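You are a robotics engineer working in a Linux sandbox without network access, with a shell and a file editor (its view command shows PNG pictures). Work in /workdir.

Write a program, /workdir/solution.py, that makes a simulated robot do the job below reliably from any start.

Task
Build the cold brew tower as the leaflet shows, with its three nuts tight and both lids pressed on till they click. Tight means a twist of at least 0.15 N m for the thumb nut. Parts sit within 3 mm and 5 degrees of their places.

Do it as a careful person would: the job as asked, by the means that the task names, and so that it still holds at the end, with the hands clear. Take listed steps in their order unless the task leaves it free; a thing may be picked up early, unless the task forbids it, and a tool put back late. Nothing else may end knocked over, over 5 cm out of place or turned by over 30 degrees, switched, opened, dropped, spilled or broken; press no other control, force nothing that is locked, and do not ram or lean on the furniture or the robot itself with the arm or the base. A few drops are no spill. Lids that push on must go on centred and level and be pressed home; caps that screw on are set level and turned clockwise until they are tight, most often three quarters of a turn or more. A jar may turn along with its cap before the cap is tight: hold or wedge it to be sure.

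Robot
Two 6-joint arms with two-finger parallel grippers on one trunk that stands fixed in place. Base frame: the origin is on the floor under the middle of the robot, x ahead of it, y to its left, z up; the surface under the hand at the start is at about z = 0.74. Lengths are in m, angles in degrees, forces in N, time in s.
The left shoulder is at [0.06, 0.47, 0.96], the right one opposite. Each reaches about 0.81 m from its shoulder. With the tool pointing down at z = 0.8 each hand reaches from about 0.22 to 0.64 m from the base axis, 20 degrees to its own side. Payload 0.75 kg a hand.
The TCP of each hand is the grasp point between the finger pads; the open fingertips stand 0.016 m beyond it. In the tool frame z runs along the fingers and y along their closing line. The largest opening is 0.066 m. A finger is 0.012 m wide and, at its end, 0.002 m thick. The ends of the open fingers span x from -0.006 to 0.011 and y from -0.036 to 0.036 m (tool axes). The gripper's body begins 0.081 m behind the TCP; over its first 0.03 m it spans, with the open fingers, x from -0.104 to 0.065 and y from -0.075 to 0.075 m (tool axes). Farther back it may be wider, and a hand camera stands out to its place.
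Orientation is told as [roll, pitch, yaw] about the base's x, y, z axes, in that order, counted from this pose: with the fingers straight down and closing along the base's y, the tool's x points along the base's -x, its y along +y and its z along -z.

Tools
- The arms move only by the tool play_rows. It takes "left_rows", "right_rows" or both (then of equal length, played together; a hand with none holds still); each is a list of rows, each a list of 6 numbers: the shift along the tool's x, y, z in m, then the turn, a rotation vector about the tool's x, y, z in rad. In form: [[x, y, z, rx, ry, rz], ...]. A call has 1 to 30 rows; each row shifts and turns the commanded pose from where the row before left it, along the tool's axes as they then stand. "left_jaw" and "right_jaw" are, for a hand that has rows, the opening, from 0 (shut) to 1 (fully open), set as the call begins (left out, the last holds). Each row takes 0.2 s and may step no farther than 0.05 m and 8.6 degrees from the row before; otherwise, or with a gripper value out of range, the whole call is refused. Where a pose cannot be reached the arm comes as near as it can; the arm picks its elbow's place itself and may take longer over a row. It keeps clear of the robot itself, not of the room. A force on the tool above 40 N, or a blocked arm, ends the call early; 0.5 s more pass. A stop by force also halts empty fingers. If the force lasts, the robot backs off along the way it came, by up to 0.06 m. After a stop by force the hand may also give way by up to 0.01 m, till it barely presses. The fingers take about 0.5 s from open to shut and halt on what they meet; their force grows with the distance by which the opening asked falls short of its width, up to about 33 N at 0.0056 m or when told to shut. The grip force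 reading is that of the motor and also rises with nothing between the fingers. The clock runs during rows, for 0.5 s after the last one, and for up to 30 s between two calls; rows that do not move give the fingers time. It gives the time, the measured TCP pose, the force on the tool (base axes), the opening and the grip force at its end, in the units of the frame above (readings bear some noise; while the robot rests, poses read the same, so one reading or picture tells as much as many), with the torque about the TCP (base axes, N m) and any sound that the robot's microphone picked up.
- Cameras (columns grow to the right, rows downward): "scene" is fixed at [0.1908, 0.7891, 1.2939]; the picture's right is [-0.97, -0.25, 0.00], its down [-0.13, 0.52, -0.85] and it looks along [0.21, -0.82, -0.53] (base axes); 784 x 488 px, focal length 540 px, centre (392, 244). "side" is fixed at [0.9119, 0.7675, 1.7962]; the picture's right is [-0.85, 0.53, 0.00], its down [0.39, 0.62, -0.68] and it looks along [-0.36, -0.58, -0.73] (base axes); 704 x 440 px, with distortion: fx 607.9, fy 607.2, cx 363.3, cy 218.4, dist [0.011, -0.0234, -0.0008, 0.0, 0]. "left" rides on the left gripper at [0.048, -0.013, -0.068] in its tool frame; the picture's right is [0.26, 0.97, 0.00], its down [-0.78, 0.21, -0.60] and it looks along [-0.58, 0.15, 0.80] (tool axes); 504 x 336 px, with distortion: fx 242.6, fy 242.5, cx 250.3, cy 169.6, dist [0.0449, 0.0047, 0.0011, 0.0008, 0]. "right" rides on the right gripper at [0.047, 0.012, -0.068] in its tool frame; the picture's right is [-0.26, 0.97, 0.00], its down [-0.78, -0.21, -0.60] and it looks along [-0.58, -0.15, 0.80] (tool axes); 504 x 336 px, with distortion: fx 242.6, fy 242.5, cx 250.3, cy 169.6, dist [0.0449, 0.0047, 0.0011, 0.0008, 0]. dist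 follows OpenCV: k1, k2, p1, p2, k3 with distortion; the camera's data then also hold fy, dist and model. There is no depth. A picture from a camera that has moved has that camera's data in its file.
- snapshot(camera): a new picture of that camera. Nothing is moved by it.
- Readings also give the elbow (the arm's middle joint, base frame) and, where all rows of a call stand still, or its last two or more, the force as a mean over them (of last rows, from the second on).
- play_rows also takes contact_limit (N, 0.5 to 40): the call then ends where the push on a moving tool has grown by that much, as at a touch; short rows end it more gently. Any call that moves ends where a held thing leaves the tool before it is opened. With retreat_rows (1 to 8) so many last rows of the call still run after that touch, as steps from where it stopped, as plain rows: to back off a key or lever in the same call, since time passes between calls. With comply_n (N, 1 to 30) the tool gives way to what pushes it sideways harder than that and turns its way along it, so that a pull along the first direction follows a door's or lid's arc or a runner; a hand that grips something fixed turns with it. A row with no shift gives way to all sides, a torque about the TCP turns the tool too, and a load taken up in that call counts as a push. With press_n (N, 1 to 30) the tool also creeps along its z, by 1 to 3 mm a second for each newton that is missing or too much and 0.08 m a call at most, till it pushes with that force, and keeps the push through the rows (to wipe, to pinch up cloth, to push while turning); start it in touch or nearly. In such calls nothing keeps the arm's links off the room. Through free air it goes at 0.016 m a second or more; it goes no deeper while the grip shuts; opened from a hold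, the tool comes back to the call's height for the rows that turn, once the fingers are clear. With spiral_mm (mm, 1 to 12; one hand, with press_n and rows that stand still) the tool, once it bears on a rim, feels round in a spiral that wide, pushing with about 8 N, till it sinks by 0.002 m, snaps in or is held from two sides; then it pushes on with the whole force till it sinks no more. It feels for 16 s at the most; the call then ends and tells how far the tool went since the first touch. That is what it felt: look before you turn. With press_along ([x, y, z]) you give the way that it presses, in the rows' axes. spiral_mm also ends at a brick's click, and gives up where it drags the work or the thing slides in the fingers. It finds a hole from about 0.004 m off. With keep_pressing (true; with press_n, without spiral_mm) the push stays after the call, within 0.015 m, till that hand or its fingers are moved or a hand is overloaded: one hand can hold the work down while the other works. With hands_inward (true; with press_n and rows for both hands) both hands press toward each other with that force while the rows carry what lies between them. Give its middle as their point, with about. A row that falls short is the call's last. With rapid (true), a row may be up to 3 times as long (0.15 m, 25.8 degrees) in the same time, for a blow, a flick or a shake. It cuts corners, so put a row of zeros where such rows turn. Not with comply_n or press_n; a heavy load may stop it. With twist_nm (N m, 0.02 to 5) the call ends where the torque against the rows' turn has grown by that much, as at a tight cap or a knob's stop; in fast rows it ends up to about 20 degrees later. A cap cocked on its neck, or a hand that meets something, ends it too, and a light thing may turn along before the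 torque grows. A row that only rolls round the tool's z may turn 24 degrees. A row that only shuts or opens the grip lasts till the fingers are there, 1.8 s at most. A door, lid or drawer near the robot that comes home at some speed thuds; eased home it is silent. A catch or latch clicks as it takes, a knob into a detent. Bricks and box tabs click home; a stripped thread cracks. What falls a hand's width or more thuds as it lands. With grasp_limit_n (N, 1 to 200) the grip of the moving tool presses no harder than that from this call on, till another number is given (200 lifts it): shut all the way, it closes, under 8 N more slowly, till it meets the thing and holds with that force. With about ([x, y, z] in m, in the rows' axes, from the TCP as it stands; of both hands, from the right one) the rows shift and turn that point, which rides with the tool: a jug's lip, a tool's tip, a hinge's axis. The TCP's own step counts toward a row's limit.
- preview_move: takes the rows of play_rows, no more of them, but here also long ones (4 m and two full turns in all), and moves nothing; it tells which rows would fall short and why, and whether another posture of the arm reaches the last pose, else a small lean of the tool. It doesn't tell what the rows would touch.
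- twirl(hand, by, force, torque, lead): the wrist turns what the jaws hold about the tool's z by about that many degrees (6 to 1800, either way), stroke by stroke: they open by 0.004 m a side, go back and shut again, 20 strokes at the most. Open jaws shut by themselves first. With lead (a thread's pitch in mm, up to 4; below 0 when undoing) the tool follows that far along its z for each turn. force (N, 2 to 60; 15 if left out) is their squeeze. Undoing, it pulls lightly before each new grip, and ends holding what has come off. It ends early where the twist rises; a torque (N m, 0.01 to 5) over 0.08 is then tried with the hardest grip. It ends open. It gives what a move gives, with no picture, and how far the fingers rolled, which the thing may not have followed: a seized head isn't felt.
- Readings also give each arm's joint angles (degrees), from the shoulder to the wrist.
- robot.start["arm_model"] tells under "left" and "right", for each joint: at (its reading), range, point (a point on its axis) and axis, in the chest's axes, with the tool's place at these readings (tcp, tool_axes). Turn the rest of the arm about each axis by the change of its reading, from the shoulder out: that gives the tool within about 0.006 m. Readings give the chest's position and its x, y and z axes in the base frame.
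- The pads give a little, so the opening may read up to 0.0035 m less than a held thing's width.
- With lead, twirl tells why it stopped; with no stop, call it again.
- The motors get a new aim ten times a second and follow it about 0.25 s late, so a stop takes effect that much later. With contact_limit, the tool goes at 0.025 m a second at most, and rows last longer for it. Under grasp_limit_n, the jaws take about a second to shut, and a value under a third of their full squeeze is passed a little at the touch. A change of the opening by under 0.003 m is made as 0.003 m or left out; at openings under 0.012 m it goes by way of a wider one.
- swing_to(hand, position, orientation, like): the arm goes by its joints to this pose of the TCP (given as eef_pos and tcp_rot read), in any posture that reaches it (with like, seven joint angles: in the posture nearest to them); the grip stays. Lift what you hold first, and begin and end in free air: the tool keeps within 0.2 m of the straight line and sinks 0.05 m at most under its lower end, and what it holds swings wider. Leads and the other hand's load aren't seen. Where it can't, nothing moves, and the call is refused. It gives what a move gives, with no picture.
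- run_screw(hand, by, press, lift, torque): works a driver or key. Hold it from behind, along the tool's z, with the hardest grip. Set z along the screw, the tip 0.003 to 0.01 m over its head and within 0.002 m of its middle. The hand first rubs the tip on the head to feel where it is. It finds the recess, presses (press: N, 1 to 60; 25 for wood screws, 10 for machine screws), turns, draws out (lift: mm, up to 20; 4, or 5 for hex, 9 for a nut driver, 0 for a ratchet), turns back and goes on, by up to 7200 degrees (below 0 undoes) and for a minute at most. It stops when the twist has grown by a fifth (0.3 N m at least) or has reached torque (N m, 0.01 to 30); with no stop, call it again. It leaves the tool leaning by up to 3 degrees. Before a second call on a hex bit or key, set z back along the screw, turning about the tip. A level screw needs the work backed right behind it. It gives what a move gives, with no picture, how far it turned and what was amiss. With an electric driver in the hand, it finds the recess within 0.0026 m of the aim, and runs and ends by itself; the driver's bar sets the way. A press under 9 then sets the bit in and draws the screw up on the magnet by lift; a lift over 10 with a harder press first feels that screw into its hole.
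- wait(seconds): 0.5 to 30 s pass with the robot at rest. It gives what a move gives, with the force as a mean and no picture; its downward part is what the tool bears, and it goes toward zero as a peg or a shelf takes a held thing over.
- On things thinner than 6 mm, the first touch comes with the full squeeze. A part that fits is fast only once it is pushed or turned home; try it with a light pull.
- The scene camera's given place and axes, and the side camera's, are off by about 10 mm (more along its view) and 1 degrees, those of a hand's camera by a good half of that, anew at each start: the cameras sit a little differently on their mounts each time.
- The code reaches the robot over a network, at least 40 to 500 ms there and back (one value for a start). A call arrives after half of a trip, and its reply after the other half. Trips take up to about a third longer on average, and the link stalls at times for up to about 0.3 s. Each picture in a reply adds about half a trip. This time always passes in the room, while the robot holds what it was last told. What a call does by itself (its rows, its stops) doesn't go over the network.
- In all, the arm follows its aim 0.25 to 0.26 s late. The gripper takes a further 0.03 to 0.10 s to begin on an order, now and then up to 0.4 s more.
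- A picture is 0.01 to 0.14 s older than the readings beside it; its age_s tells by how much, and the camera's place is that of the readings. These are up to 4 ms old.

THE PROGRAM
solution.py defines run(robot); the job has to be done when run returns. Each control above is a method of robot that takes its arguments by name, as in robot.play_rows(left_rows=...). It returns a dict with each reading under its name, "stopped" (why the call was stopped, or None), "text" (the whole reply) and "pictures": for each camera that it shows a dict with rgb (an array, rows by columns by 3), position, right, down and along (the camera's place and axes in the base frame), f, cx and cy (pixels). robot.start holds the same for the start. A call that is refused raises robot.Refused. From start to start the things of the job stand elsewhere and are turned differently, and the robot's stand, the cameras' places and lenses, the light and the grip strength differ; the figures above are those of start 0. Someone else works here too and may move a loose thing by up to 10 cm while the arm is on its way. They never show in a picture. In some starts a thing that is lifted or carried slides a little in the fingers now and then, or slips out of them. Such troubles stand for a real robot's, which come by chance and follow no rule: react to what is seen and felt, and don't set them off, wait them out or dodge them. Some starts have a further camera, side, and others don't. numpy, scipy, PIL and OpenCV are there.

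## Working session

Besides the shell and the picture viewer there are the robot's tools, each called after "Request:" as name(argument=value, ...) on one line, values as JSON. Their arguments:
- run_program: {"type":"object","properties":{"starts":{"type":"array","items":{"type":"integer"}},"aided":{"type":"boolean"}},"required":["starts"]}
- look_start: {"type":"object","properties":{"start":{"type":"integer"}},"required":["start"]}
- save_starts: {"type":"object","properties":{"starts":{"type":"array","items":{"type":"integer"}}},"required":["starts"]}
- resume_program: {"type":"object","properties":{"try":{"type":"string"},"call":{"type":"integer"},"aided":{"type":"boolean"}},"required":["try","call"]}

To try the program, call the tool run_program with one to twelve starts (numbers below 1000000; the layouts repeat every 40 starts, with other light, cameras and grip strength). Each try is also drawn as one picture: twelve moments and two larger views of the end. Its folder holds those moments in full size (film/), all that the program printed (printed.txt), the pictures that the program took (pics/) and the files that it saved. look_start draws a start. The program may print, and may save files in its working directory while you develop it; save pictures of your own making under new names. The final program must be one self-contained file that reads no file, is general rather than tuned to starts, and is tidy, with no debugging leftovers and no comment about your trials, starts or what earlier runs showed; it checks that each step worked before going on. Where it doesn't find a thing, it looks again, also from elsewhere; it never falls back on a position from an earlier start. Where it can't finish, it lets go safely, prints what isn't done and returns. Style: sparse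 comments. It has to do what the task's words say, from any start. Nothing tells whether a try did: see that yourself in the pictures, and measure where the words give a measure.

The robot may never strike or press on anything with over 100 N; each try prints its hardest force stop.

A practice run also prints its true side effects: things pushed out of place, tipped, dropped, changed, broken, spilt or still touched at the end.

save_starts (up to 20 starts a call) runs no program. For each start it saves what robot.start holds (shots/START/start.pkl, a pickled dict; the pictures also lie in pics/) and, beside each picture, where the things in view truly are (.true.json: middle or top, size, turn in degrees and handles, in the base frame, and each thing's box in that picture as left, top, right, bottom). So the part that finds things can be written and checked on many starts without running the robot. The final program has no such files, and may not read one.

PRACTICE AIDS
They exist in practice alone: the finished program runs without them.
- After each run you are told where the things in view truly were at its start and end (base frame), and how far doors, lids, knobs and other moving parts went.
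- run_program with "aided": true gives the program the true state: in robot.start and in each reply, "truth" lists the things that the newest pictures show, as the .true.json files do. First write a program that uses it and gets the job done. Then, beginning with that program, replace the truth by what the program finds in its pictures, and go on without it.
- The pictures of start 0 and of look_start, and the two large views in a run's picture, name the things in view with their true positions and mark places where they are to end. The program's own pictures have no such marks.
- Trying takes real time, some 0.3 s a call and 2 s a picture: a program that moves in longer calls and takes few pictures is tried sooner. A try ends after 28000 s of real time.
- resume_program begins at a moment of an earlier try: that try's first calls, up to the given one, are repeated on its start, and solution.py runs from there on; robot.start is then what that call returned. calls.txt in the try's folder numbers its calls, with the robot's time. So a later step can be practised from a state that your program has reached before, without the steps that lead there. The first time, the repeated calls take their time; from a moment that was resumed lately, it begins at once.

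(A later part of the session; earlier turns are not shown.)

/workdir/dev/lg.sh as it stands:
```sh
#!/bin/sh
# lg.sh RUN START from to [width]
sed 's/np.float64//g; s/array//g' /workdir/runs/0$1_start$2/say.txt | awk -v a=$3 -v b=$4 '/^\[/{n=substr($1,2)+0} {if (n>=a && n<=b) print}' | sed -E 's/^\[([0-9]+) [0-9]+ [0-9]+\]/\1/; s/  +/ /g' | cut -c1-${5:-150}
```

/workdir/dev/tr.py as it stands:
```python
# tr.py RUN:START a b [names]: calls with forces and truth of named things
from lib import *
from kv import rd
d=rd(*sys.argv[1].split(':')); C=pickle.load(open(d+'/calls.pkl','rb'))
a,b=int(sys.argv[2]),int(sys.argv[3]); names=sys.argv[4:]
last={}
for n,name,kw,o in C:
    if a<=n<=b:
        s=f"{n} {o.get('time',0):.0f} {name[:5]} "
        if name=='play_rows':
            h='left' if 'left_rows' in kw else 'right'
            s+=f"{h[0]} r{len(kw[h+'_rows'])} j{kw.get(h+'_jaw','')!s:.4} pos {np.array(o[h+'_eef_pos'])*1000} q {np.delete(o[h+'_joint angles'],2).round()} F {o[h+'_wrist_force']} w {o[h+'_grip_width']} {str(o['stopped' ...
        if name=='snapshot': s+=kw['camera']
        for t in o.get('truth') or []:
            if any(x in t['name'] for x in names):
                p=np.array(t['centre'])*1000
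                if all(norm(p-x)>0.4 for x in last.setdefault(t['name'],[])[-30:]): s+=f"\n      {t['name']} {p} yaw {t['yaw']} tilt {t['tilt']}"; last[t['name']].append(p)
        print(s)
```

View /workdir/pics/m1.png

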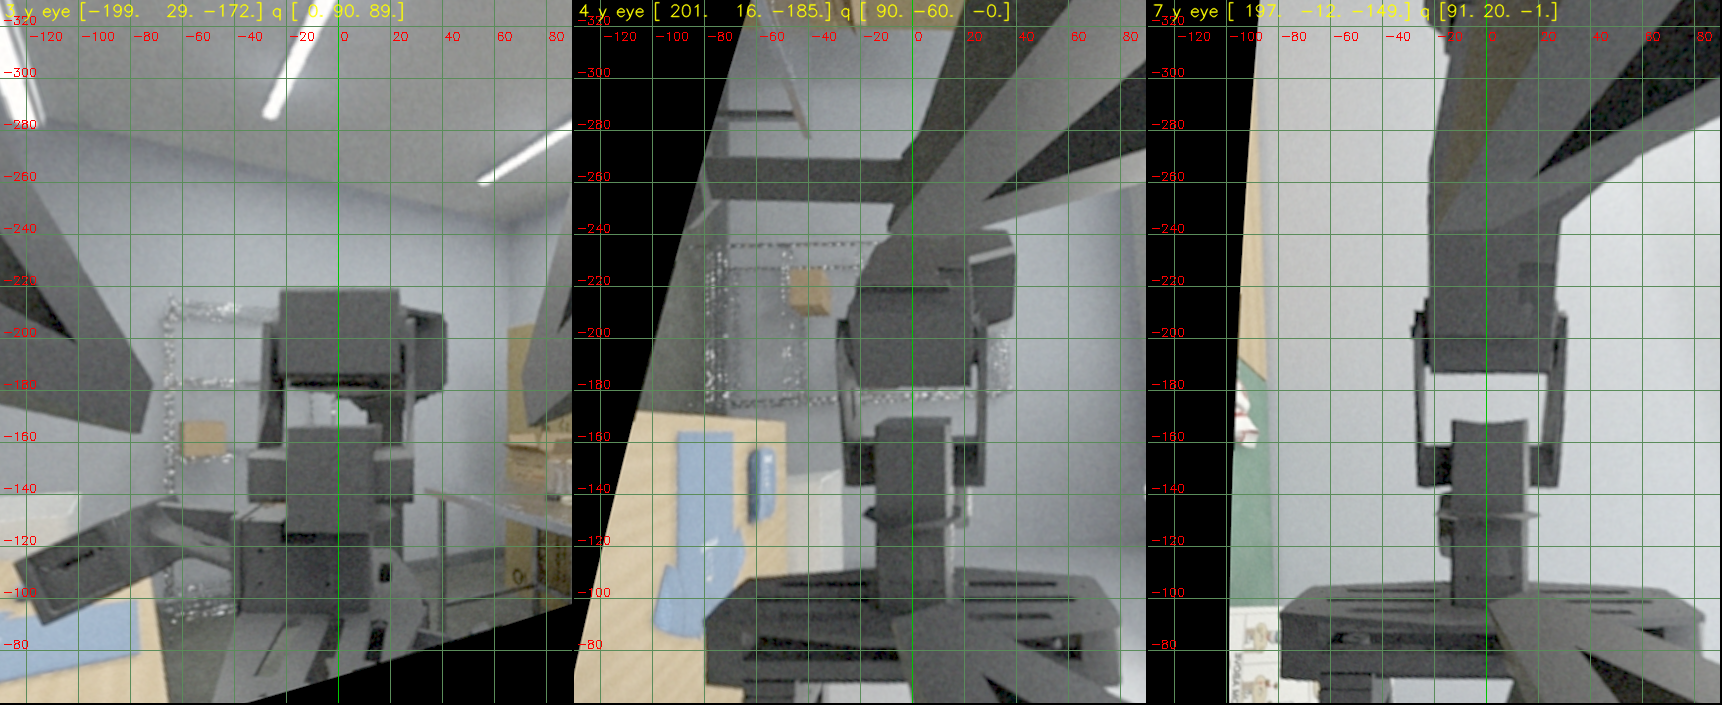

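View /workdir/pics/m2.png

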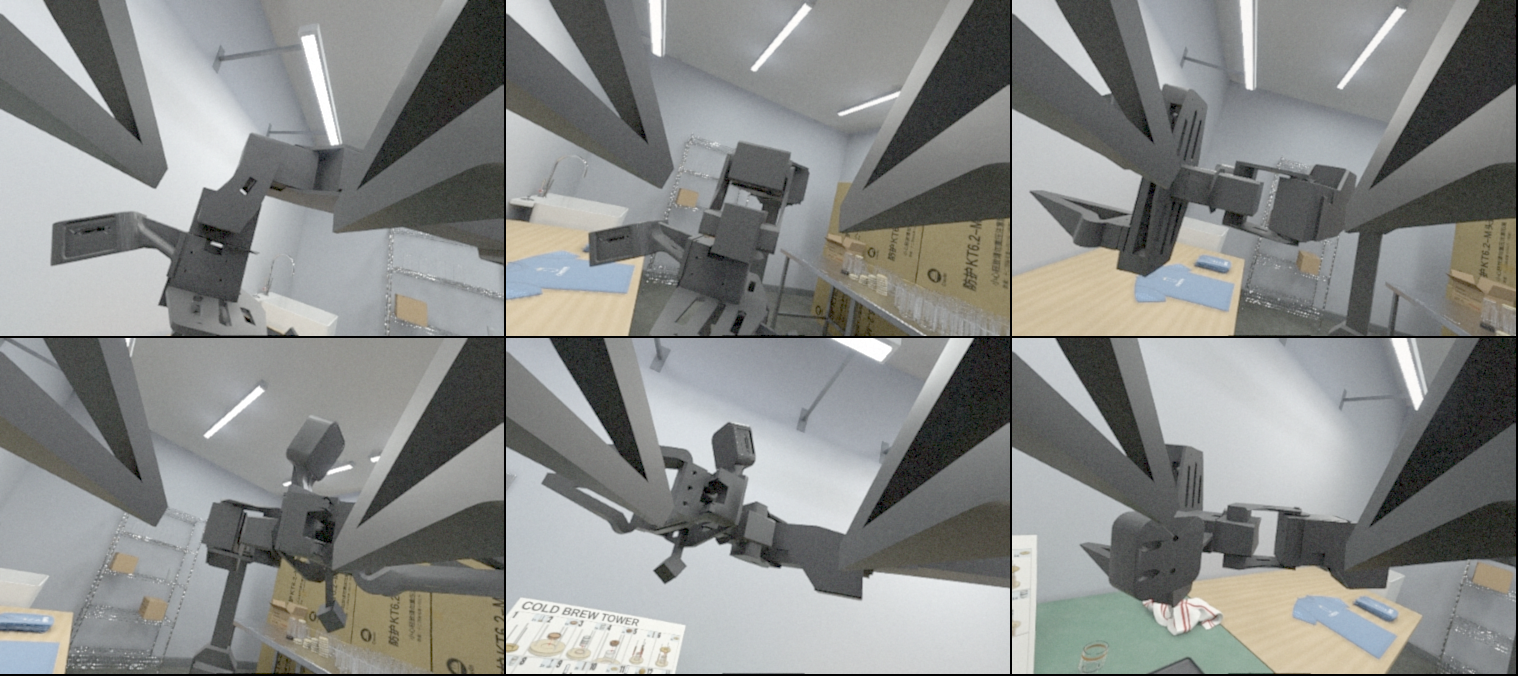

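```bash
cd /workdir; dev/lg.sh 27 63 325 372 200; dev/lg.sh 27 63 745 790 200; cd dev; python3 tr.py 27:63 350 372; python3 tr.py 27:63 760 780; grep -n "ahead\|LINK_RADIUS\|\.points(\|hand_points\|hand_planes" ../src/*.py | cut -c1-150; cat fake3.py
```

```text
325 inspect brown lid 1.24 [0.36 0.23 0.81] [ 314.43 -329.48 744.88]
325 plan brown lid right 0.58 (0.0155, 11, ([ 32., 21., 126., -12., 42., 144.]))
330 last look 0.95 148.0 1.24 [-0.03 -0.05 -0.06]
335 reach [-0.48 -0.84 0.84] [0. 0.4 2. ]
336 grip 18.6 [-1.59 -1.78 -0.38]
338 in hand 1 [1.03] 1.06 [108.] pad [-0.92 -2.15 -0.18] foot [-0.71 -2.14 -0.34] [-0.68 0.47 -0.25] 18.3 arms [0. 0. 0.]
338 bring 0.4 [[59.0, 26.0, 62.0, 1.0, 80.0, -7.0], [59.0, 34.0, 82.0, 1.0, 52.0, -7.0]]
340 viewpoints 65 doubt 0.214 best 0.179
347 in hand 7 [0.76 0.75 0.73 0.55 0.49 0.54 0.53] 0.72 [91. 98. 89.] pad [-0.44 -0.4 -1.25] foot [-0.96 -0.57 -0.87] [ 1.39 -0.97 -0.08] 18.3 arms [ 1.83 -0.79 0.11]
347 gauge 193/298 26/68 398/489 [0.81 0.77 0.86] tower [-0.85 -0.24 0.48] [ 0.02 -0.03 -0.05] local [0.39 0.25 0.11] foot [-0.08 -0.06 -0.12]
349 viewpoints 68 doubt 0.107 best 0.107
361 in hand 7 [0.82 0.51 0.77 0.54 0.47 0.48 0.57] 0.77 [ 86. 79. 106.] pad [-0.15 -0.05 -0.18] foot [-0.06 -0.22 -0.26] [-0.34 -0.5 0.14] 18.3 arms [ 0.48 -1.68 -0.4 ]
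361 gauge 217/300 239/570 633/931 [0.54 0.76 0.71] tower [-0.28 0.62 -1.52] [ 0.05 -0.02 0.47] local [-0.55 -0.72 -0.23] foot [0.34 0.1 0.37]
361 off [-0.41 -1.01 18.63] 0.8 0.51
365 probed [ 0.2 0.02 12.5 ] [-0.48 -0.07 -7.91] [-0.8 -0.3 2.3]
367 TROUBLE Trouble('no free way for the left arm')
369 ODD play_rows {'stopped': 'stopped in row 17 (right hand): the force on the tool passed its limit at 40 N (the readings are from after the stop) (hand on the other arm); the commanded pose is now 
369 TROUBLE Halted('stopped in row 17 (right hand): the force on the tool passed its limit at 40 N (the readings are from after the stop) (hand on the other arm); the commanded pose is now the measure
749 in hand 1 [1.03] 0.96 [402. 276. 272.] pad [-0.21 -0.21 0.11] foot [ 0.11 -0.29 0.12] [ 0.37 -0.33 0.2 ] 45.3 arms [-0.35 2.28 1.34]
749 gauge 485/948 116/133 289/368 [0. 0.74 0.83] tower [-1.42 0.36 -0.59] [-0.03 0. 0.04] local [-0.03 0.04 -0. ] foot [ 0.01 0.1 -0.01]
751 viewpoints 91 doubt 0.069 best 0.068
763 in hand 1 [1.03] 0.9 [289. 207. 253.] pad [ 0. -0.01 -0.05] foot [ 0.06 0.21 -0.04] [0.22 0.06 0.3 ] 45.3 arms [0.71 0.63 1.44]
763 gauge 384/750 257/358 682/946 [0.62 0.81 0.67] tower [ 0.33 -0.5 -0.07] [ 0.02 0.01 -0.15] local [-0.04 0.02 -0. ] foot [ 0.09 -0.12 0.04]
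763 off [ 1.16 -1.35 26.4 ] 0.7 1.29
770 probed [ 2.12 1.36 25.88] [-1.01 -0.37 -6.33] [0.3 0.4 1.6]
772 TROUBLE Trouble('no free way for the left arm')
784 tower 0.65 [0.83 0.41] [630. 507.] [ 1.03 -0.11 -0.13] [-0.04 -0.03 0.22] 0.15 arms [ 0.17 0.99 -0.97]
784 tower 0.65 [0.84 0.43] [630. 507.] [ 0.02 0.03 -0.09] [-0.03 -0.02 0.01] 0.11 arms [ 0.17 0.79 -0.79]
784 tower 0.65 [0.84 0.42] [630. 507.] [ 0.01 -0.02 -0.04] [-0.02 -0.01 -0.01] 0.09 arms [ 0.18 0.88 -0.92]
784 bring 1.3 [[50.0, 3.0, 118.0, -57.0, -25.0, 49.0], [50.0, 23.0, 125.0, -30.0, -46.0, 16.0]]
788 viewpoints 110 doubt 0.076 best 0.074
350 702 play_ l r7 j pos [200.2 -55.8 907.8] q [ 94.  51.  60. -62.  91. 120.] F [0.7, -1.3, 1.6] w 0.0657 
351 0 snaps left
352 710 play_ l r9 j pos [ 196.1   15.9 1051.7] q [ 88.  28.  60. -39. 102. 104.] F [-0.3, -3.6, -1.0] w 0.0657 
353 713 play_ l r14 j pos [  95.9   -9.6 1170.3] q [74. 15. 55. 28. 91. 56.] F [0.3, -3.0, -0.9] w 0.0657 
354 717 play_ l r16 j pos [ 409.2  231.4 1484.2] q [18. -3. 46. 45. 57. 44.] F [-1.2, -0.2, -2.9] w 0.0657 
355 721 play_ l r15 j pos [ 202.2  477.1 1718.7] q [-34. -18.  33.  59.  25.  34.] F [0.5, -1.1, 0.0] w 0.0657 
356 724 play_ l r12 j pos [ 444.1  523.  1561.5] q [-11. -14.  63.  31.  11.  26.] F [1.8, 1.1, 3.5] w 0.0657 
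357 725 swing 
358 730 play_ l r19 j pos [288.6 136.  936. ] q [ 48.  -3. 143. -42. -25.   8.] F [0.3, 0.2, 2.6] w 0.0657 
359 732 play_ l r8 j pos [298.5  40.3 849.6] q [ 56.  27. 129. -18. -46.  11.] F [-1.6, 3.6, 1.6] w 0.0657 
360 0 snaps left
361 0 snaps right
362 734 play_ r r2 j pos [320.5 -14.7 860.8] q [ 59.  33.  80.   5.  56. -11.] F [0.6, 0.1, 1.4] w 0.0183 
363 736 play_ r r2 j pos [319.6 -15.  858.5] q [ 59.  33.  81.   5.  56. -12.] F [3.7, 5.9, -1.7] w 0.0183 
364 737 play_ r r2 j pos [319.9 -14.  860.3] q [ 59.  33.  80.   5.  56. -11.] F [-0.7, -2.8, -1.3] w 0.0183 
365 738 play_ r r5 j pos [319.4 -14.3 847.9] q [ 59.  34.  81.   5.  54. -12.] F [-0.8, -0.3, 2.3] w 0.0183 
366 740 wait 
367 0 snaps left
368 756 play_ l r17 j pos [303.6  50.3 958.7] q [ 56.   6. 127. -33. -20.  31.] F [1.3, 3.0, -17.8] w 0.0657 
369 760 play_ r r18 j pos [339.  -29.7 966.9] q [ 57.  30.  65.   3.  79. -11.] F [1.8, 2.6, 1.3] w 0.018 stopped in row 17 (right hand): the force on the tool passed
370 762 play_ r r8 j pos [340.2 -35.3 994.7] q [ 57.  32.  56.   2.  89. -12.] F [-7.1, -14.0, -17.5] w 0.018 
371 768 play_ l r13 j pos [ 396.9  166.7 1028.3] q [ 41.  -8. 130. -21.  -7.  73.] F [2.8, -4.2, 0.1] w 0.0657 
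372 770 swing 
760 1541 swing 
761 1545 play_ l r16 j pos [364.3  49.6 962.7] q [ 42.  37.  59.  32.  90. -82.] F [-4.0, 3.7, 0.0] w 0.066 
762 0 snaps left
763 0 snaps right
764 1547 play_ r r2 j pos [346.9 -40.3 931.2] q [ 50.  19. 125. -27. -41.  15.] F [-1.1, -0.6, 2.1] w 0.0453 
765 1548 play_ r r2 j pos [347.1 -39.  932.5] q [ 50.  19. 125. -27. -42.  15.] F [-2.2, -1.7, 1.1] w 0.0453 
766 1549 play_ r r2 j pos [345.1 -40.3 930.6] q [ 50.  19. 125. -27. -42.  15.] F [0.0, 1.2, 1.1] w 0.0453 
767 1550 play_ r r2 j pos [347.2 -39.4 930.7] q [ 50.  19. 125. -27. -41.  15.] F [-0.9, -1.7, -3.1] w 0.0453 
768 1551 play_ r r2 j pos [345.3 -40.1 929.2] q [ 50.  19. 125. -27. -42.  16.] F [2.0, 3.3, -3.4] w 0.0453 
769 1552 play_ r r2 j pos [348.5 -38.1 933.2] q [ 50.  19. 125. -27. -41.  15.] F [-0.8, -1.3, -2.1] w 0.0453 
770 1554 play_ r r5 j pos [345.8 -40.  921.2] q [ 50.  21. 125. -26. -44.  13.] F [0.3, 0.4, 1.6] w 0.0453 
771 1555 wait 
772 0 snaps left
773 1572 play_ l r7 j pos [ 367.    50.8 1001.4] q [ 42.  37.  52.  32.  97. -78.] F [-0.3, -0.5, -3.1] w 0.066 
774 1576 play_ r r16 j pos [ 342.1  -40.  1051.3] q [ 50.   2. 119. -50. -25.  42.] F [0.8, 0.5, -2.0] w 0.0453 
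775 1581 play_ l r22 j pos [ 323.8  528.8 1101.3] q [-11. -22. 105.  -2.  89.   4.] F [3.7, 0.3, 2.6] w 0.066 
776 1583 play_ r r6 j pos [ 340.5  -39.3 1093.4] q [ 50.  -1. 115. -67. -21.  61.] F [0.2, 0.1, -3.2] w 0.0453 
777 1585 play_ r r7 j pos [ 431.8 -116.5 1111.4] q [ 41.  -4. 113. -58.  -7.  52.] F [0.6, 0.7, -2.3] w 0.0453 
778 1586 swing 
779 1590 play_ r r16 j pos [ 335.7 -519.3 1101.3] q [-13. -22. 105.   3.  85.  -4.] F [-0.3, 0.5, -3.5] w 0.0453 
780 1595 play_ l r18 j pos [202.9 125.4 954.2] q [ 74. -12. 133. -30.  25.  50.] F [-0.4, -1.2, 1.0] w 0.066 
../src/b_space.py:15:LINK_RADIUS = 0.04
../src/b_space.py:41:def hand_points(hand, width_mm, fine):
../src/b_space.py:47:def hand_planes(hand, width_mm):
../src/b_space.py:72:        self.points = {fine: arm.points(fine, width, load) for fine in (True, False)}
../src/b_space.py:73:        poses = np.array([arm.partner.pose, *arm.partner.ahead])
../src/b_space.py:74:        self.other = other and cKDTree(carry(poses, arm.partner.points(True)).reshape(-1, 3))
../src/b_space.py:85:            gap = np.minimum(gap, gap_to_segment(points, a, b) - LINK_RADIUS)
../src/b_space.py:93:        forearm = self.gap(np.linspace(elbow, wrist, 10)).min() - LINK_RADIUS
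../src/b_space.py:94:        own = gap_to_segment(points, shoulder, elbow).min() - LINK_RADIUS
../src/c_arm.py:29:        self.in_step, self.ahead, self.snags = False, [], []
../src/c_arm.py:44:        points = hand_points(self.hand, round((self.width if width is None else width) / MM), fine) + self.fingers
../src/f_fit.py:23:        for planes in hand_planes(arm.hand, round(view.widths[arm.hand] / MM))[:2 if arm is view.arm else None]:
../src/i_grips.py:36:    return carry(tool, arm.points(True, opening, False))[:, 2].min()
../src/j_hands.py:224:        arm.ahead = []
../src/j_hands.py:305:        arm.ahead, arm.bias = [], np.zeros(6)
../src/k_tower.py:220:            arm.ahead, planned = list(forward(arm.hand, way.path)), way.mark
../src/k_tower.py:456:            arm.ahead = list(shifted(stroke[::4], nut.place)) if worth else []
../src/k_tower.py:462:            arm.ahead = []
# dry run from a stored checkpoint: fake3.py RUN START FROM [TO]; vision is stubbed
from fake0 import *
class Fake3(Fake):
    turns=0;snap='';next=.006
    def play_rows(s,**kw):
        for h in SHOULDER:
            if h+'_jaw' in kw: s.w[h]=kw[h+'_jaw']*.066 or s.next
        o=super().play_rows(**kw)
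        if 'twist_nm' in kw:
            s.turns+=1
            if s.turns>3: o['stopped']='stopped: the torque grew'
        return o
    def wait(s,seconds): s.t+=seconds;return s.reply()
    def reply(s):
        o=super().reply();o['heard']=s.snap
        for h in SHOULDER: o[h+'_wrist_torque']=[0,0,.07]
        return o
def fake(run,s,cp=0):
    f=Fake3(0);R=sol.REC=sol.Rec(f);b=sol.restore(R,f'/workdir/runs/0{run}_start{s}/cp_{cp}.pkl')
    for t in b.things: t.astray=False
    for a in b.arms: f.q[a.hand]=a.reading-lag(a.hand,a.reading)[0]
    f.snapshot=lambda camera:{'pictures':{camera:dict(f.start['pictures'][camera],position=[9,9,9])}}
    sol.fit=lambda *a,**k:(.8,200);sol.likeness=lambda *a,**k:1.;sol.keep=lambda *a:0;sol.save=lambda *a:0
    sol.seek=lambda *a,**k:0
    sol.refine=lambda plays,parts,views,*a:(np.full((len(parts),len(views)),90.),np.full((len(parts),len(views)),100.))
    l0=sol.lag;sol.lag=lambda h,q:(l0(h,q)[0],0*l0(h,q)[1])
    t0=sol.Hands.take;h0=sol.Builder.hold_post;p0=sol.Builder.press
    def take(self,arm,thing,grip,*a): f.next=grip.width;return t0(self,arm,thing,grip,*a)
    def hold(self,arm,grip,*a): f.next=grip.width;h0(self,arm,grip,*a);f.next=.024 if grip.width>.01 else .006;f.turns=0
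    def press(self,*a): f.snap='snap';p0(self,*a);f.snap=''
    sol.Hands.take=take;sol.Builder.hold_post=hold;sol.Builder.press=press
    def say(*a):
        if a[0] in SHOW: print(f'[{R.n} {f.t:.0f} {time.process_time():.0f}]',*a,flush=True)
    sol.say=say
    return b
SHOW=('plan','slide','stand','press','TROUBLE','screw','relay','start thread','set down','viewpoints','bring')
if __name__=='__main__':
    run,s,n=map(int,sys.argv[1:4]);b=fake(run,s)
    if n:
        b.stand()
        for st in LEAFLET[:n]:
            t=[t for t in b.things if t.name==st.name and t not in b.built][0];t.seat=b.target(st);b.built.append(t)
    for st in LEAFLET[n:int(sys.argv[4]) if len(sys.argv)>4 else None]: b.carry_out(st)
    b.finish();print('end',time.process_time())
```

```bash
cd /workdir; grep -H DROPPED runs/*/say.txt | cut -c1-170; cat dev/slips.py; python3 dev/slips.py 27 2>&1 | tail -50
```

```text
runs/024_start56/say.txt:[479 922 965] DROPPED brown lid [ 422.7  -343.26  769.21] 0.0 stopped in row 4 (right hand): the held thing left the tool; the commanded pose is 
runs/024_start56/say.txt:[891 1651 1763] DROPPED shelf [338.07 -13.48 984.63] 0.0 stopped in row 5 (left hand): the held thing left the tool; the commanded pose is now th
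runs/024_start59/say.txt:[767 1626 1696] DROPPED shelf [460.95  71.63 806.6 ] 0.0 stopped in row 8 (left hand): the held thing left the tool; the commanded pose is now th
runs/024_start61/say.txt:[498 1121 1110] DROPPED shelf [348.56 162.73 799.05] 0.0 stopped in row 5 (left hand): the held thing left the tool; the commanded pose is now th
runs/024_start61/say.txt:[537 1208 1184] DROPPED shelf [340.72 163.93 825.66] 0.0 stopped in row 10 (left hand): the held thing left the tool; the commanded pose is now t
runs/024_start61/say.txt:[579 1303 1272] DROPPED shelf [ 312.89   43.63 1263.58] 0.0 stopped in row 27 (left hand): the held thing left the tool; the commanded pose is no
runs/027_start66/say.txt:[555 1127 1265] DROPPED shelf [ 330.38   55.35 1050.07] 0.0 stopped in row 8 (left hand): the held thing left the tool; the commanded pose is now
runs/027_start68/say.txt:[876 1752 2066] DROPPED shelf [341.99 340.41 816.27] 0.0 stopped in row 7 (left hand): the held thing left the tool; the commanded pose is now th
import re,glob,sys,numpy as np
for d in sorted(glob.glob('/workdir/runs/02[47]_start*')+[g for r in sys.argv[1:] for g in glob.glob(f'/workdir/runs/0{r}_start*')]):
    out=[];part=''
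    for l in open(d+'/say.txt'):
        m=re.match(r'\[(\d+) \d+ \d+\] (.*)',l)
        if not m: continue
        t=m[2]
        if t.startswith('====='): part=t[6:];first=True
        if t.startswith('grip'): first=True
        if t.startswith('DROPPED'): out.append(f'{m[1]}:{part}:DROP')
        if t.startswith('in hand'):
            g=re.search(r'() pad \[(.*?)\] foot \[(.*?)\] \[(.*?)\]',t)
            if not g: continue
            pad,rot=(np.array(g[k].split(),float) for k in (2,4))
            if abs(pad[2])>2.5 or np.linalg.norm(pad[:2])>3.2 or np.linalg.norm(rot)>6: out.append(f"{m[1]}:{part}{'*' if first else ''}:{pad.round().astype(int).tolist()}{rot.round().astype(int).tolist()}".replace(', ',','))
            first=False
    print(d[-11:],' '.join(out))
024_start53 
024_start54 353:brown lid:[1,1,-1][0,-7,0] 422:sleeve:[3,-2,0][-1,2,1] 495:sleeve:[0,-1,3][0,2,0]
024_start55 232:beaker*:[-2,-3,0][-1,-2,-1] 762:cup:[1,-3,1][0,1,0] 893:sleeve:[1,1,1][0,8,0] 1007:sleeve:[0,-1,1][0,8,0] 1030:sleeve:[0,-1,-3][0,2,-1]
024_start56 479:brown lid:DROP 524:brown lid*:[4,0,2][0,0,-1] 713:sleeve*:[3,-1,3][0,0,0] 891:shelf:DROP
024_start57 
024_start58 270:coaster:[3,-6,-2][0,4,0] 353:coaster:[-3,7,2][0,1,0] 553:sleeve:[0,0,-3][0,-1,0] 581:sleeve:[-1,-1,-6][4,3,-5]
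024_start59 328:brown lid*:[-1,-3,1][0,0,0] 717:shelf:[2,-1,-4][-4,4,7] 767:shelf:DROP
024_start60 664:shelf:[0,0,-1][0,8,0]
024_start61 498:shelf:DROP 537:shelf:DROP 579:shelf:DROP
024_start62 427:sleeve*:[2,1,1][1,10,0] 430:sleeve:[1,0,-4][0,3,0]
027_start63 527:sleeve:[-1,-1,1][0,-7,1] 803:cup:[1,0,-4][0,0,0] 898:sleeve*:[0,2,-7][1,11,-1] 902:sleeve:[0,1,-4][0,-2,0] 910:sleeve:[0,-2,-1][-1,-9,0] 913:sleeve:[0,0,3][0,-1,0] 1018:sleeve*:[-1,-3,-1][1,7,-1] 1029:sleeve:[0,2,0][0,-7,1]
027_start63 527:sleeve:[-1,-1,1][0,-7,1] 803:cup:[1,0,-4][0,0,0] 898:sleeve*:[0,2,-7][1,11,-1] 902:sleeve:[0,1,-4][0,-2,0] 910:sleeve:[0,-2,-1][-1,-9,0] 913:sleeve:[0,0,3][0,-1,0] 1018:sleeve*:[-1,-3,-1][1,7,-1] 1029:sleeve:[0,2,0][0,-7,1]
027_start64 
027_start64 
027_start65 1399:filter:[0,0,-3][0,0,0]
027_start65 1399:filter:[0,0,-3][0,0,0]
027_start66 555:shelf:DROP
027_start66 555:shelf:DROP
027_start67 448:brown lid*:[0,0,-3][0,1,0] 1702:pale lid:[0,0,0][1,-9,-1]
027_start67 448:brown lid*:[0,0,-3][0,1,0] 1702:pale lid:[0,0,0][1,-9,-1]
027_start68 370:sleeve:[-1,-1,0][0,-7,1] 473:sleeve*:[-1,-1,-15][0,0,0] 876:shelf:DROP
027_start68 370:sleeve:[-1,-1,0][0,-7,1] 473:sleeve*:[-1,-1,-15][0,0,0] 876:shelf:DROP
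027_start69 
027_start69 
027_start70 1277:shelf*:[2,-1,1][-2,-13,1]
027_start70 1277:shelf*:[2,-1,1][-2,-13,1]
027_start71 438:sleeve*:[2,5,-2][1,6,-1] 449:sleeve:[-1,-3,0][-1,-7,2] 552:sleeve:[0,3,-2][1,9,-1] 561:sleeve:[0,1,0][0,-8,1] 684:cup:[3,1,1][0,0,0] 1209:nut:[0,0,-1][1,6,-2]
027_start71 438:sleeve*:[2,5,-2][1,6,-1] 449:sleeve:[-1,-3,0][-1,-7,2] 552:sleeve:[0,3,-2][1,9,-1] 561:sleeve:[0,1,0][0,-8,1] 684:cup:[3,1,1][0,0,0] 1209:nut:[0,0,-1][1,6,-2]
027_start72 398:sleeve:[2,3,-2][1,9,-1] 407:sleeve:[-1,-1,-1][-1,-8,1] 409:sleeve:[1,2,1][1,8,-1] 417:sleeve:[-2,-2,0][-1,-8,0] 546:sleeve:[1,6,1][1,8,-1] 554:sleeve:[0,-2,-3][-1,-8,1] 791:sleeve*:[1,-3,2][2,2,-1]
027_start72 398:sleeve:[2,3,-2][1,9,-1] 407:sleeve:[-1,-1,-1][-1,-8,1] 409:sleeve:[1,2,1][1,8,-1] 417:sleeve:[-2,-2,0][-1,-8,0] 546:sleeve:[1,6,1][1,8,-1] 554:sleeve:[0,-2,-3][-1,-8,1] 791:sleeve*:[1,-3,2][2,2,-1]
027_start73 
027_start73 
027_start74 657:filter*:[1,-1,3][0,-1,0]
027_start74 657:filter*:[1,-1,3][0,-1,0]
```

```bash
cd /workdir; dev/lg.sh 27 66 530 556 200; dev/lg.sh 27 68 858 880 200; cd dev;  python3 tr.py 27:66 545 556 shelf;  python3 tr.py 27:68 868 878 shelf
```

```text
537 tower 0.68 [0.69 0.66] [604. 546.] [0.02 0.6 0.63] [ 0.03 -0.01 -0.02] 0.09 arms [-0.1 -0.66 -0.07]
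537 CHECK sleeve 1.23 [-0.08 -0.21 0.38] [ 0.24 -0.35]
537 CHECKPOINT 6
537 ===== shelf
542 inspect shelf 1.22 [0.42 0.35 0.14] [396.28 103.39 755.75]
542 plan shelf left 0.97 (-0.042, 40, ([-32., 41., 98., -52., 55., 127.]))
547 last look 0.61 88.0 1.12 [ 0.01 -0.02 0.01]
550 reach [1.12 0.44 0.31] [-3.5 2.6 2.6]
551 reach [-0.35 -0.6 -0.1 ] [-3.5 3. 1.8]
552 grip 51.9 [-0.14 -1.1 0.1 ]
554 in hand 1 [0.93] 0.95 [88.] pad [-0.48 0.43 -1.08] foot [-0.65 0.27 -1.51] [ 0.58 -0.63 -0.2 ] 51.9 arms [0. 0. 0.]
554 bring 1.06 [[-51.0, 38.0, 52.0, -38.0, 79.0, 78.0], [-51.0, 44.0, 67.0, -43.0, 63.0, 92.0]]
555 ODD play_rows {'stopped': 'stopped in row 8 (left hand): the held thing left the tool; the commanded pose is now the measured one', 'stopped in row 8 (left hand)': 'the held thing left the tool; t
555 DROPPED shelf [ 330.38 55.35 1050.07] 0.0 stopped in row 8 (left hand): the held thing left the tool; the commanded pose is now the measured one
555 TROUBLE Halted('the shelf has slipped from the fingers')
858 tower 0.83 [0.79 0.87] [316. 283.] [-0.37 0.92 -0.57] [-0.07 -0.01 0.13] 0.13 arms [ 0.16 -0.16 0.39]
858 CHECK sleeve 1.08 [-0.47 -0.83 -0.13] [-0.07 0.24]
858 CHECKPOINT 12
858 ===== shelf
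864 inspect shelf 0.98 [ 0.32 -0.2 0.53] [344.21 340.43 755.5 ]
864 plan shelf left 1.35 (-0.042, 5, ([ -20., 24., 120., 5., 40., -144.]))
869 last look 0.8 128.0 1.04 [-0.99 -0.08 0.11]
872 reach [1.58 0.11 0.24] [-5.2 1.5 0.9]
873 reach [1.4 0.11 0.15] [ 3.4 -1.1 -2.4]
874 reach [-0.23 -0.65 -0.89] [ 3.3 -2.1 -3.8]
875 grip 51.0 [-1.45 0.14 -0.7 ]
876 ODD play_rows {'stopped': 'stopped in row 7 (left hand): the held thing left the tool; the commanded pose is now the measured one', 'stopped in row 7 (left hand)': 'the held thing left the tool; t
876 DROPPED shelf [341.99 340.41 816.27] 0.0 stopped in row 7 (left hand): the held thing left the tool; the commanded pose is now the measured one
876 TROUBLE Halted('the shelf has slipped from the fingers')
545 1112 play_ l r16 j pos [362.6 128.3 834.4] q [  33.   31.   99.   46.   59. -118.] F [4.7, -3.2, -2.5] w 0.0655 
      round shelf [393. 259. 759.] yaw -87.0 tilt 0
      round shelf [400. 101. 759.] yaw -87.0 tilt 0
546 1114 play_ l r7 j pos [363.4 127.8 788.6] q [  33.   38.   99.   49.   55. -123.] F [-3.9, 1.0, 2.1] w 0.0655 
547 0 snaps left
548 1116 play_ l r2 j pos [364.5 127.4 780.3] q [  33.   39.   99.   50.   54. -124.] F [-2.8, 3.2, 2.8] w 0.0655 
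549 1117 play_ l r2 j pos [362.7 129.  778.4] q [  33.   39.   99.   50.   54. -123.] F [2.0, -1.6, -0.8] w 0.0655 
550 1119 play_ l r4 j pos [363.6 129.1 765.2] q [  33.   40.   99.   51.   52. -126.] F [-3.5, 2.6, 2.6] w 0.0655 
551 1120 play_ l r2 j pos [362.1 128.2 764.7] q [  33.   41.   99.   51.   53. -126.] F [-3.5, 3.0, 1.8] w 0.0655 
552 1121 play_ l r1 j0.0 pos [362.3 127.7 764.9] q [  33.   41.   98.   51.   53. -126.] F [-2.0, 1.6, 2.5] w 0.0519 
      round shelf [399. 102. 759.] yaw -87.0 tilt 0
553 1124 play_ l r10 j pos [362.2 126.8 833.9] q [  33.   32.   99.   47.   59. -118.] F [-0.5, 0.6, -3.0] w 0.0519 
      round shelf [398. 102. 828.] yaw -87.0 tilt 1
554 0 snaps left
555 1127 play_ l r18 j pos [ 300.2   78.4 1061.8] q [ 42.  12.  84.  43.  80. -88.] F [0.3, 0.2, -2.6] w 0.0 stopped in row 8 (left hand): the held thing left the tool; 
      round shelf [348.  52. 761.] yaw -90.0 tilt 4
556 1128 play_ l r1 j0.24 pos [ 300.1   78.4 1062.1] q [ 42.  12.  84.  43.  80. -88.] F [0.1, -0.2, 0.1] w 0.016 
868 1741 play_ l r7 j pos [386.3 355.7 795. ] q [ 20.  20. 120.  -3.  42. 143.] F [1.0, -0.3, 2.4] w 0.0655 
      round shelf [348. 337. 759.] yaw -92.0 tilt 0
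      round shelf [337. -26. 859.] yaw -90.0 tilt 0
869 0 snaps left
870 1743 play_ l r2 j pos [384.9 356.6 785.4] q [ 20.  21. 120.  -3.  41. 142.] F [-0.9, 0.5, 2.3] w 0.0655 
871 1744 play_ l r2 j pos [385.7 356.4 785.2] q [ 20.  21. 120.  -3.  41. 142.] F [-2.0, 1.0, 0.7] w 0.0655 
872 1745 play_ l r5 j pos [387.9 356.4 768.9] q [ 20.  24. 120.  -4.  38. 142.] F [-5.2, 1.5, 0.9] w 0.0655 
873 1746 play_ l r2 j pos [387.7 356.4 768.8] q [ 20.  24. 120.  -4.  38. 142.] F [3.4, -1.1, -2.4] w 0.0655 
874 1748 play_ l r2 j pos [386.1 355.8 767.8] q [ 20.  24. 120.  -3.  38. 142.] F [3.3, -2.1, -3.8] w 0.0655 
875 1749 play_ l r1 j0.0 pos [384.9 356.6 768. ] q [ 20.  24. 120.  -3.  38. 142.] F [2.9, -1.4, -0.3] w 0.051 
      round shelf [350. 337. 759.] yaw -90.0 tilt 0
876 1752 play_ l r10 j pos [384.  356.5 828.7] q [ 20.  15. 119.  -2.  49. 141.] F [1.6, -0.6, -0.5] w 0.0 stopped in row 7 (left hand): the held thing left the tool; 
      round shelf [350. 339. 759.] yaw -90.0 tilt 0
877 1753 play_ l r1 j0.24 pos [384.1 356.9 828.7] q [ 20.  15. 119.  -3.  49. 141.] F [-0.8, 0.2, -0.1] w 0.016 
878 1754 play_ l r6 j pos [382.5 357.7 857.1] q [ 20.  11. 117.  -2.  54. 140.] F [-0.9, -0.5, -3.3] w 0.016 
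```

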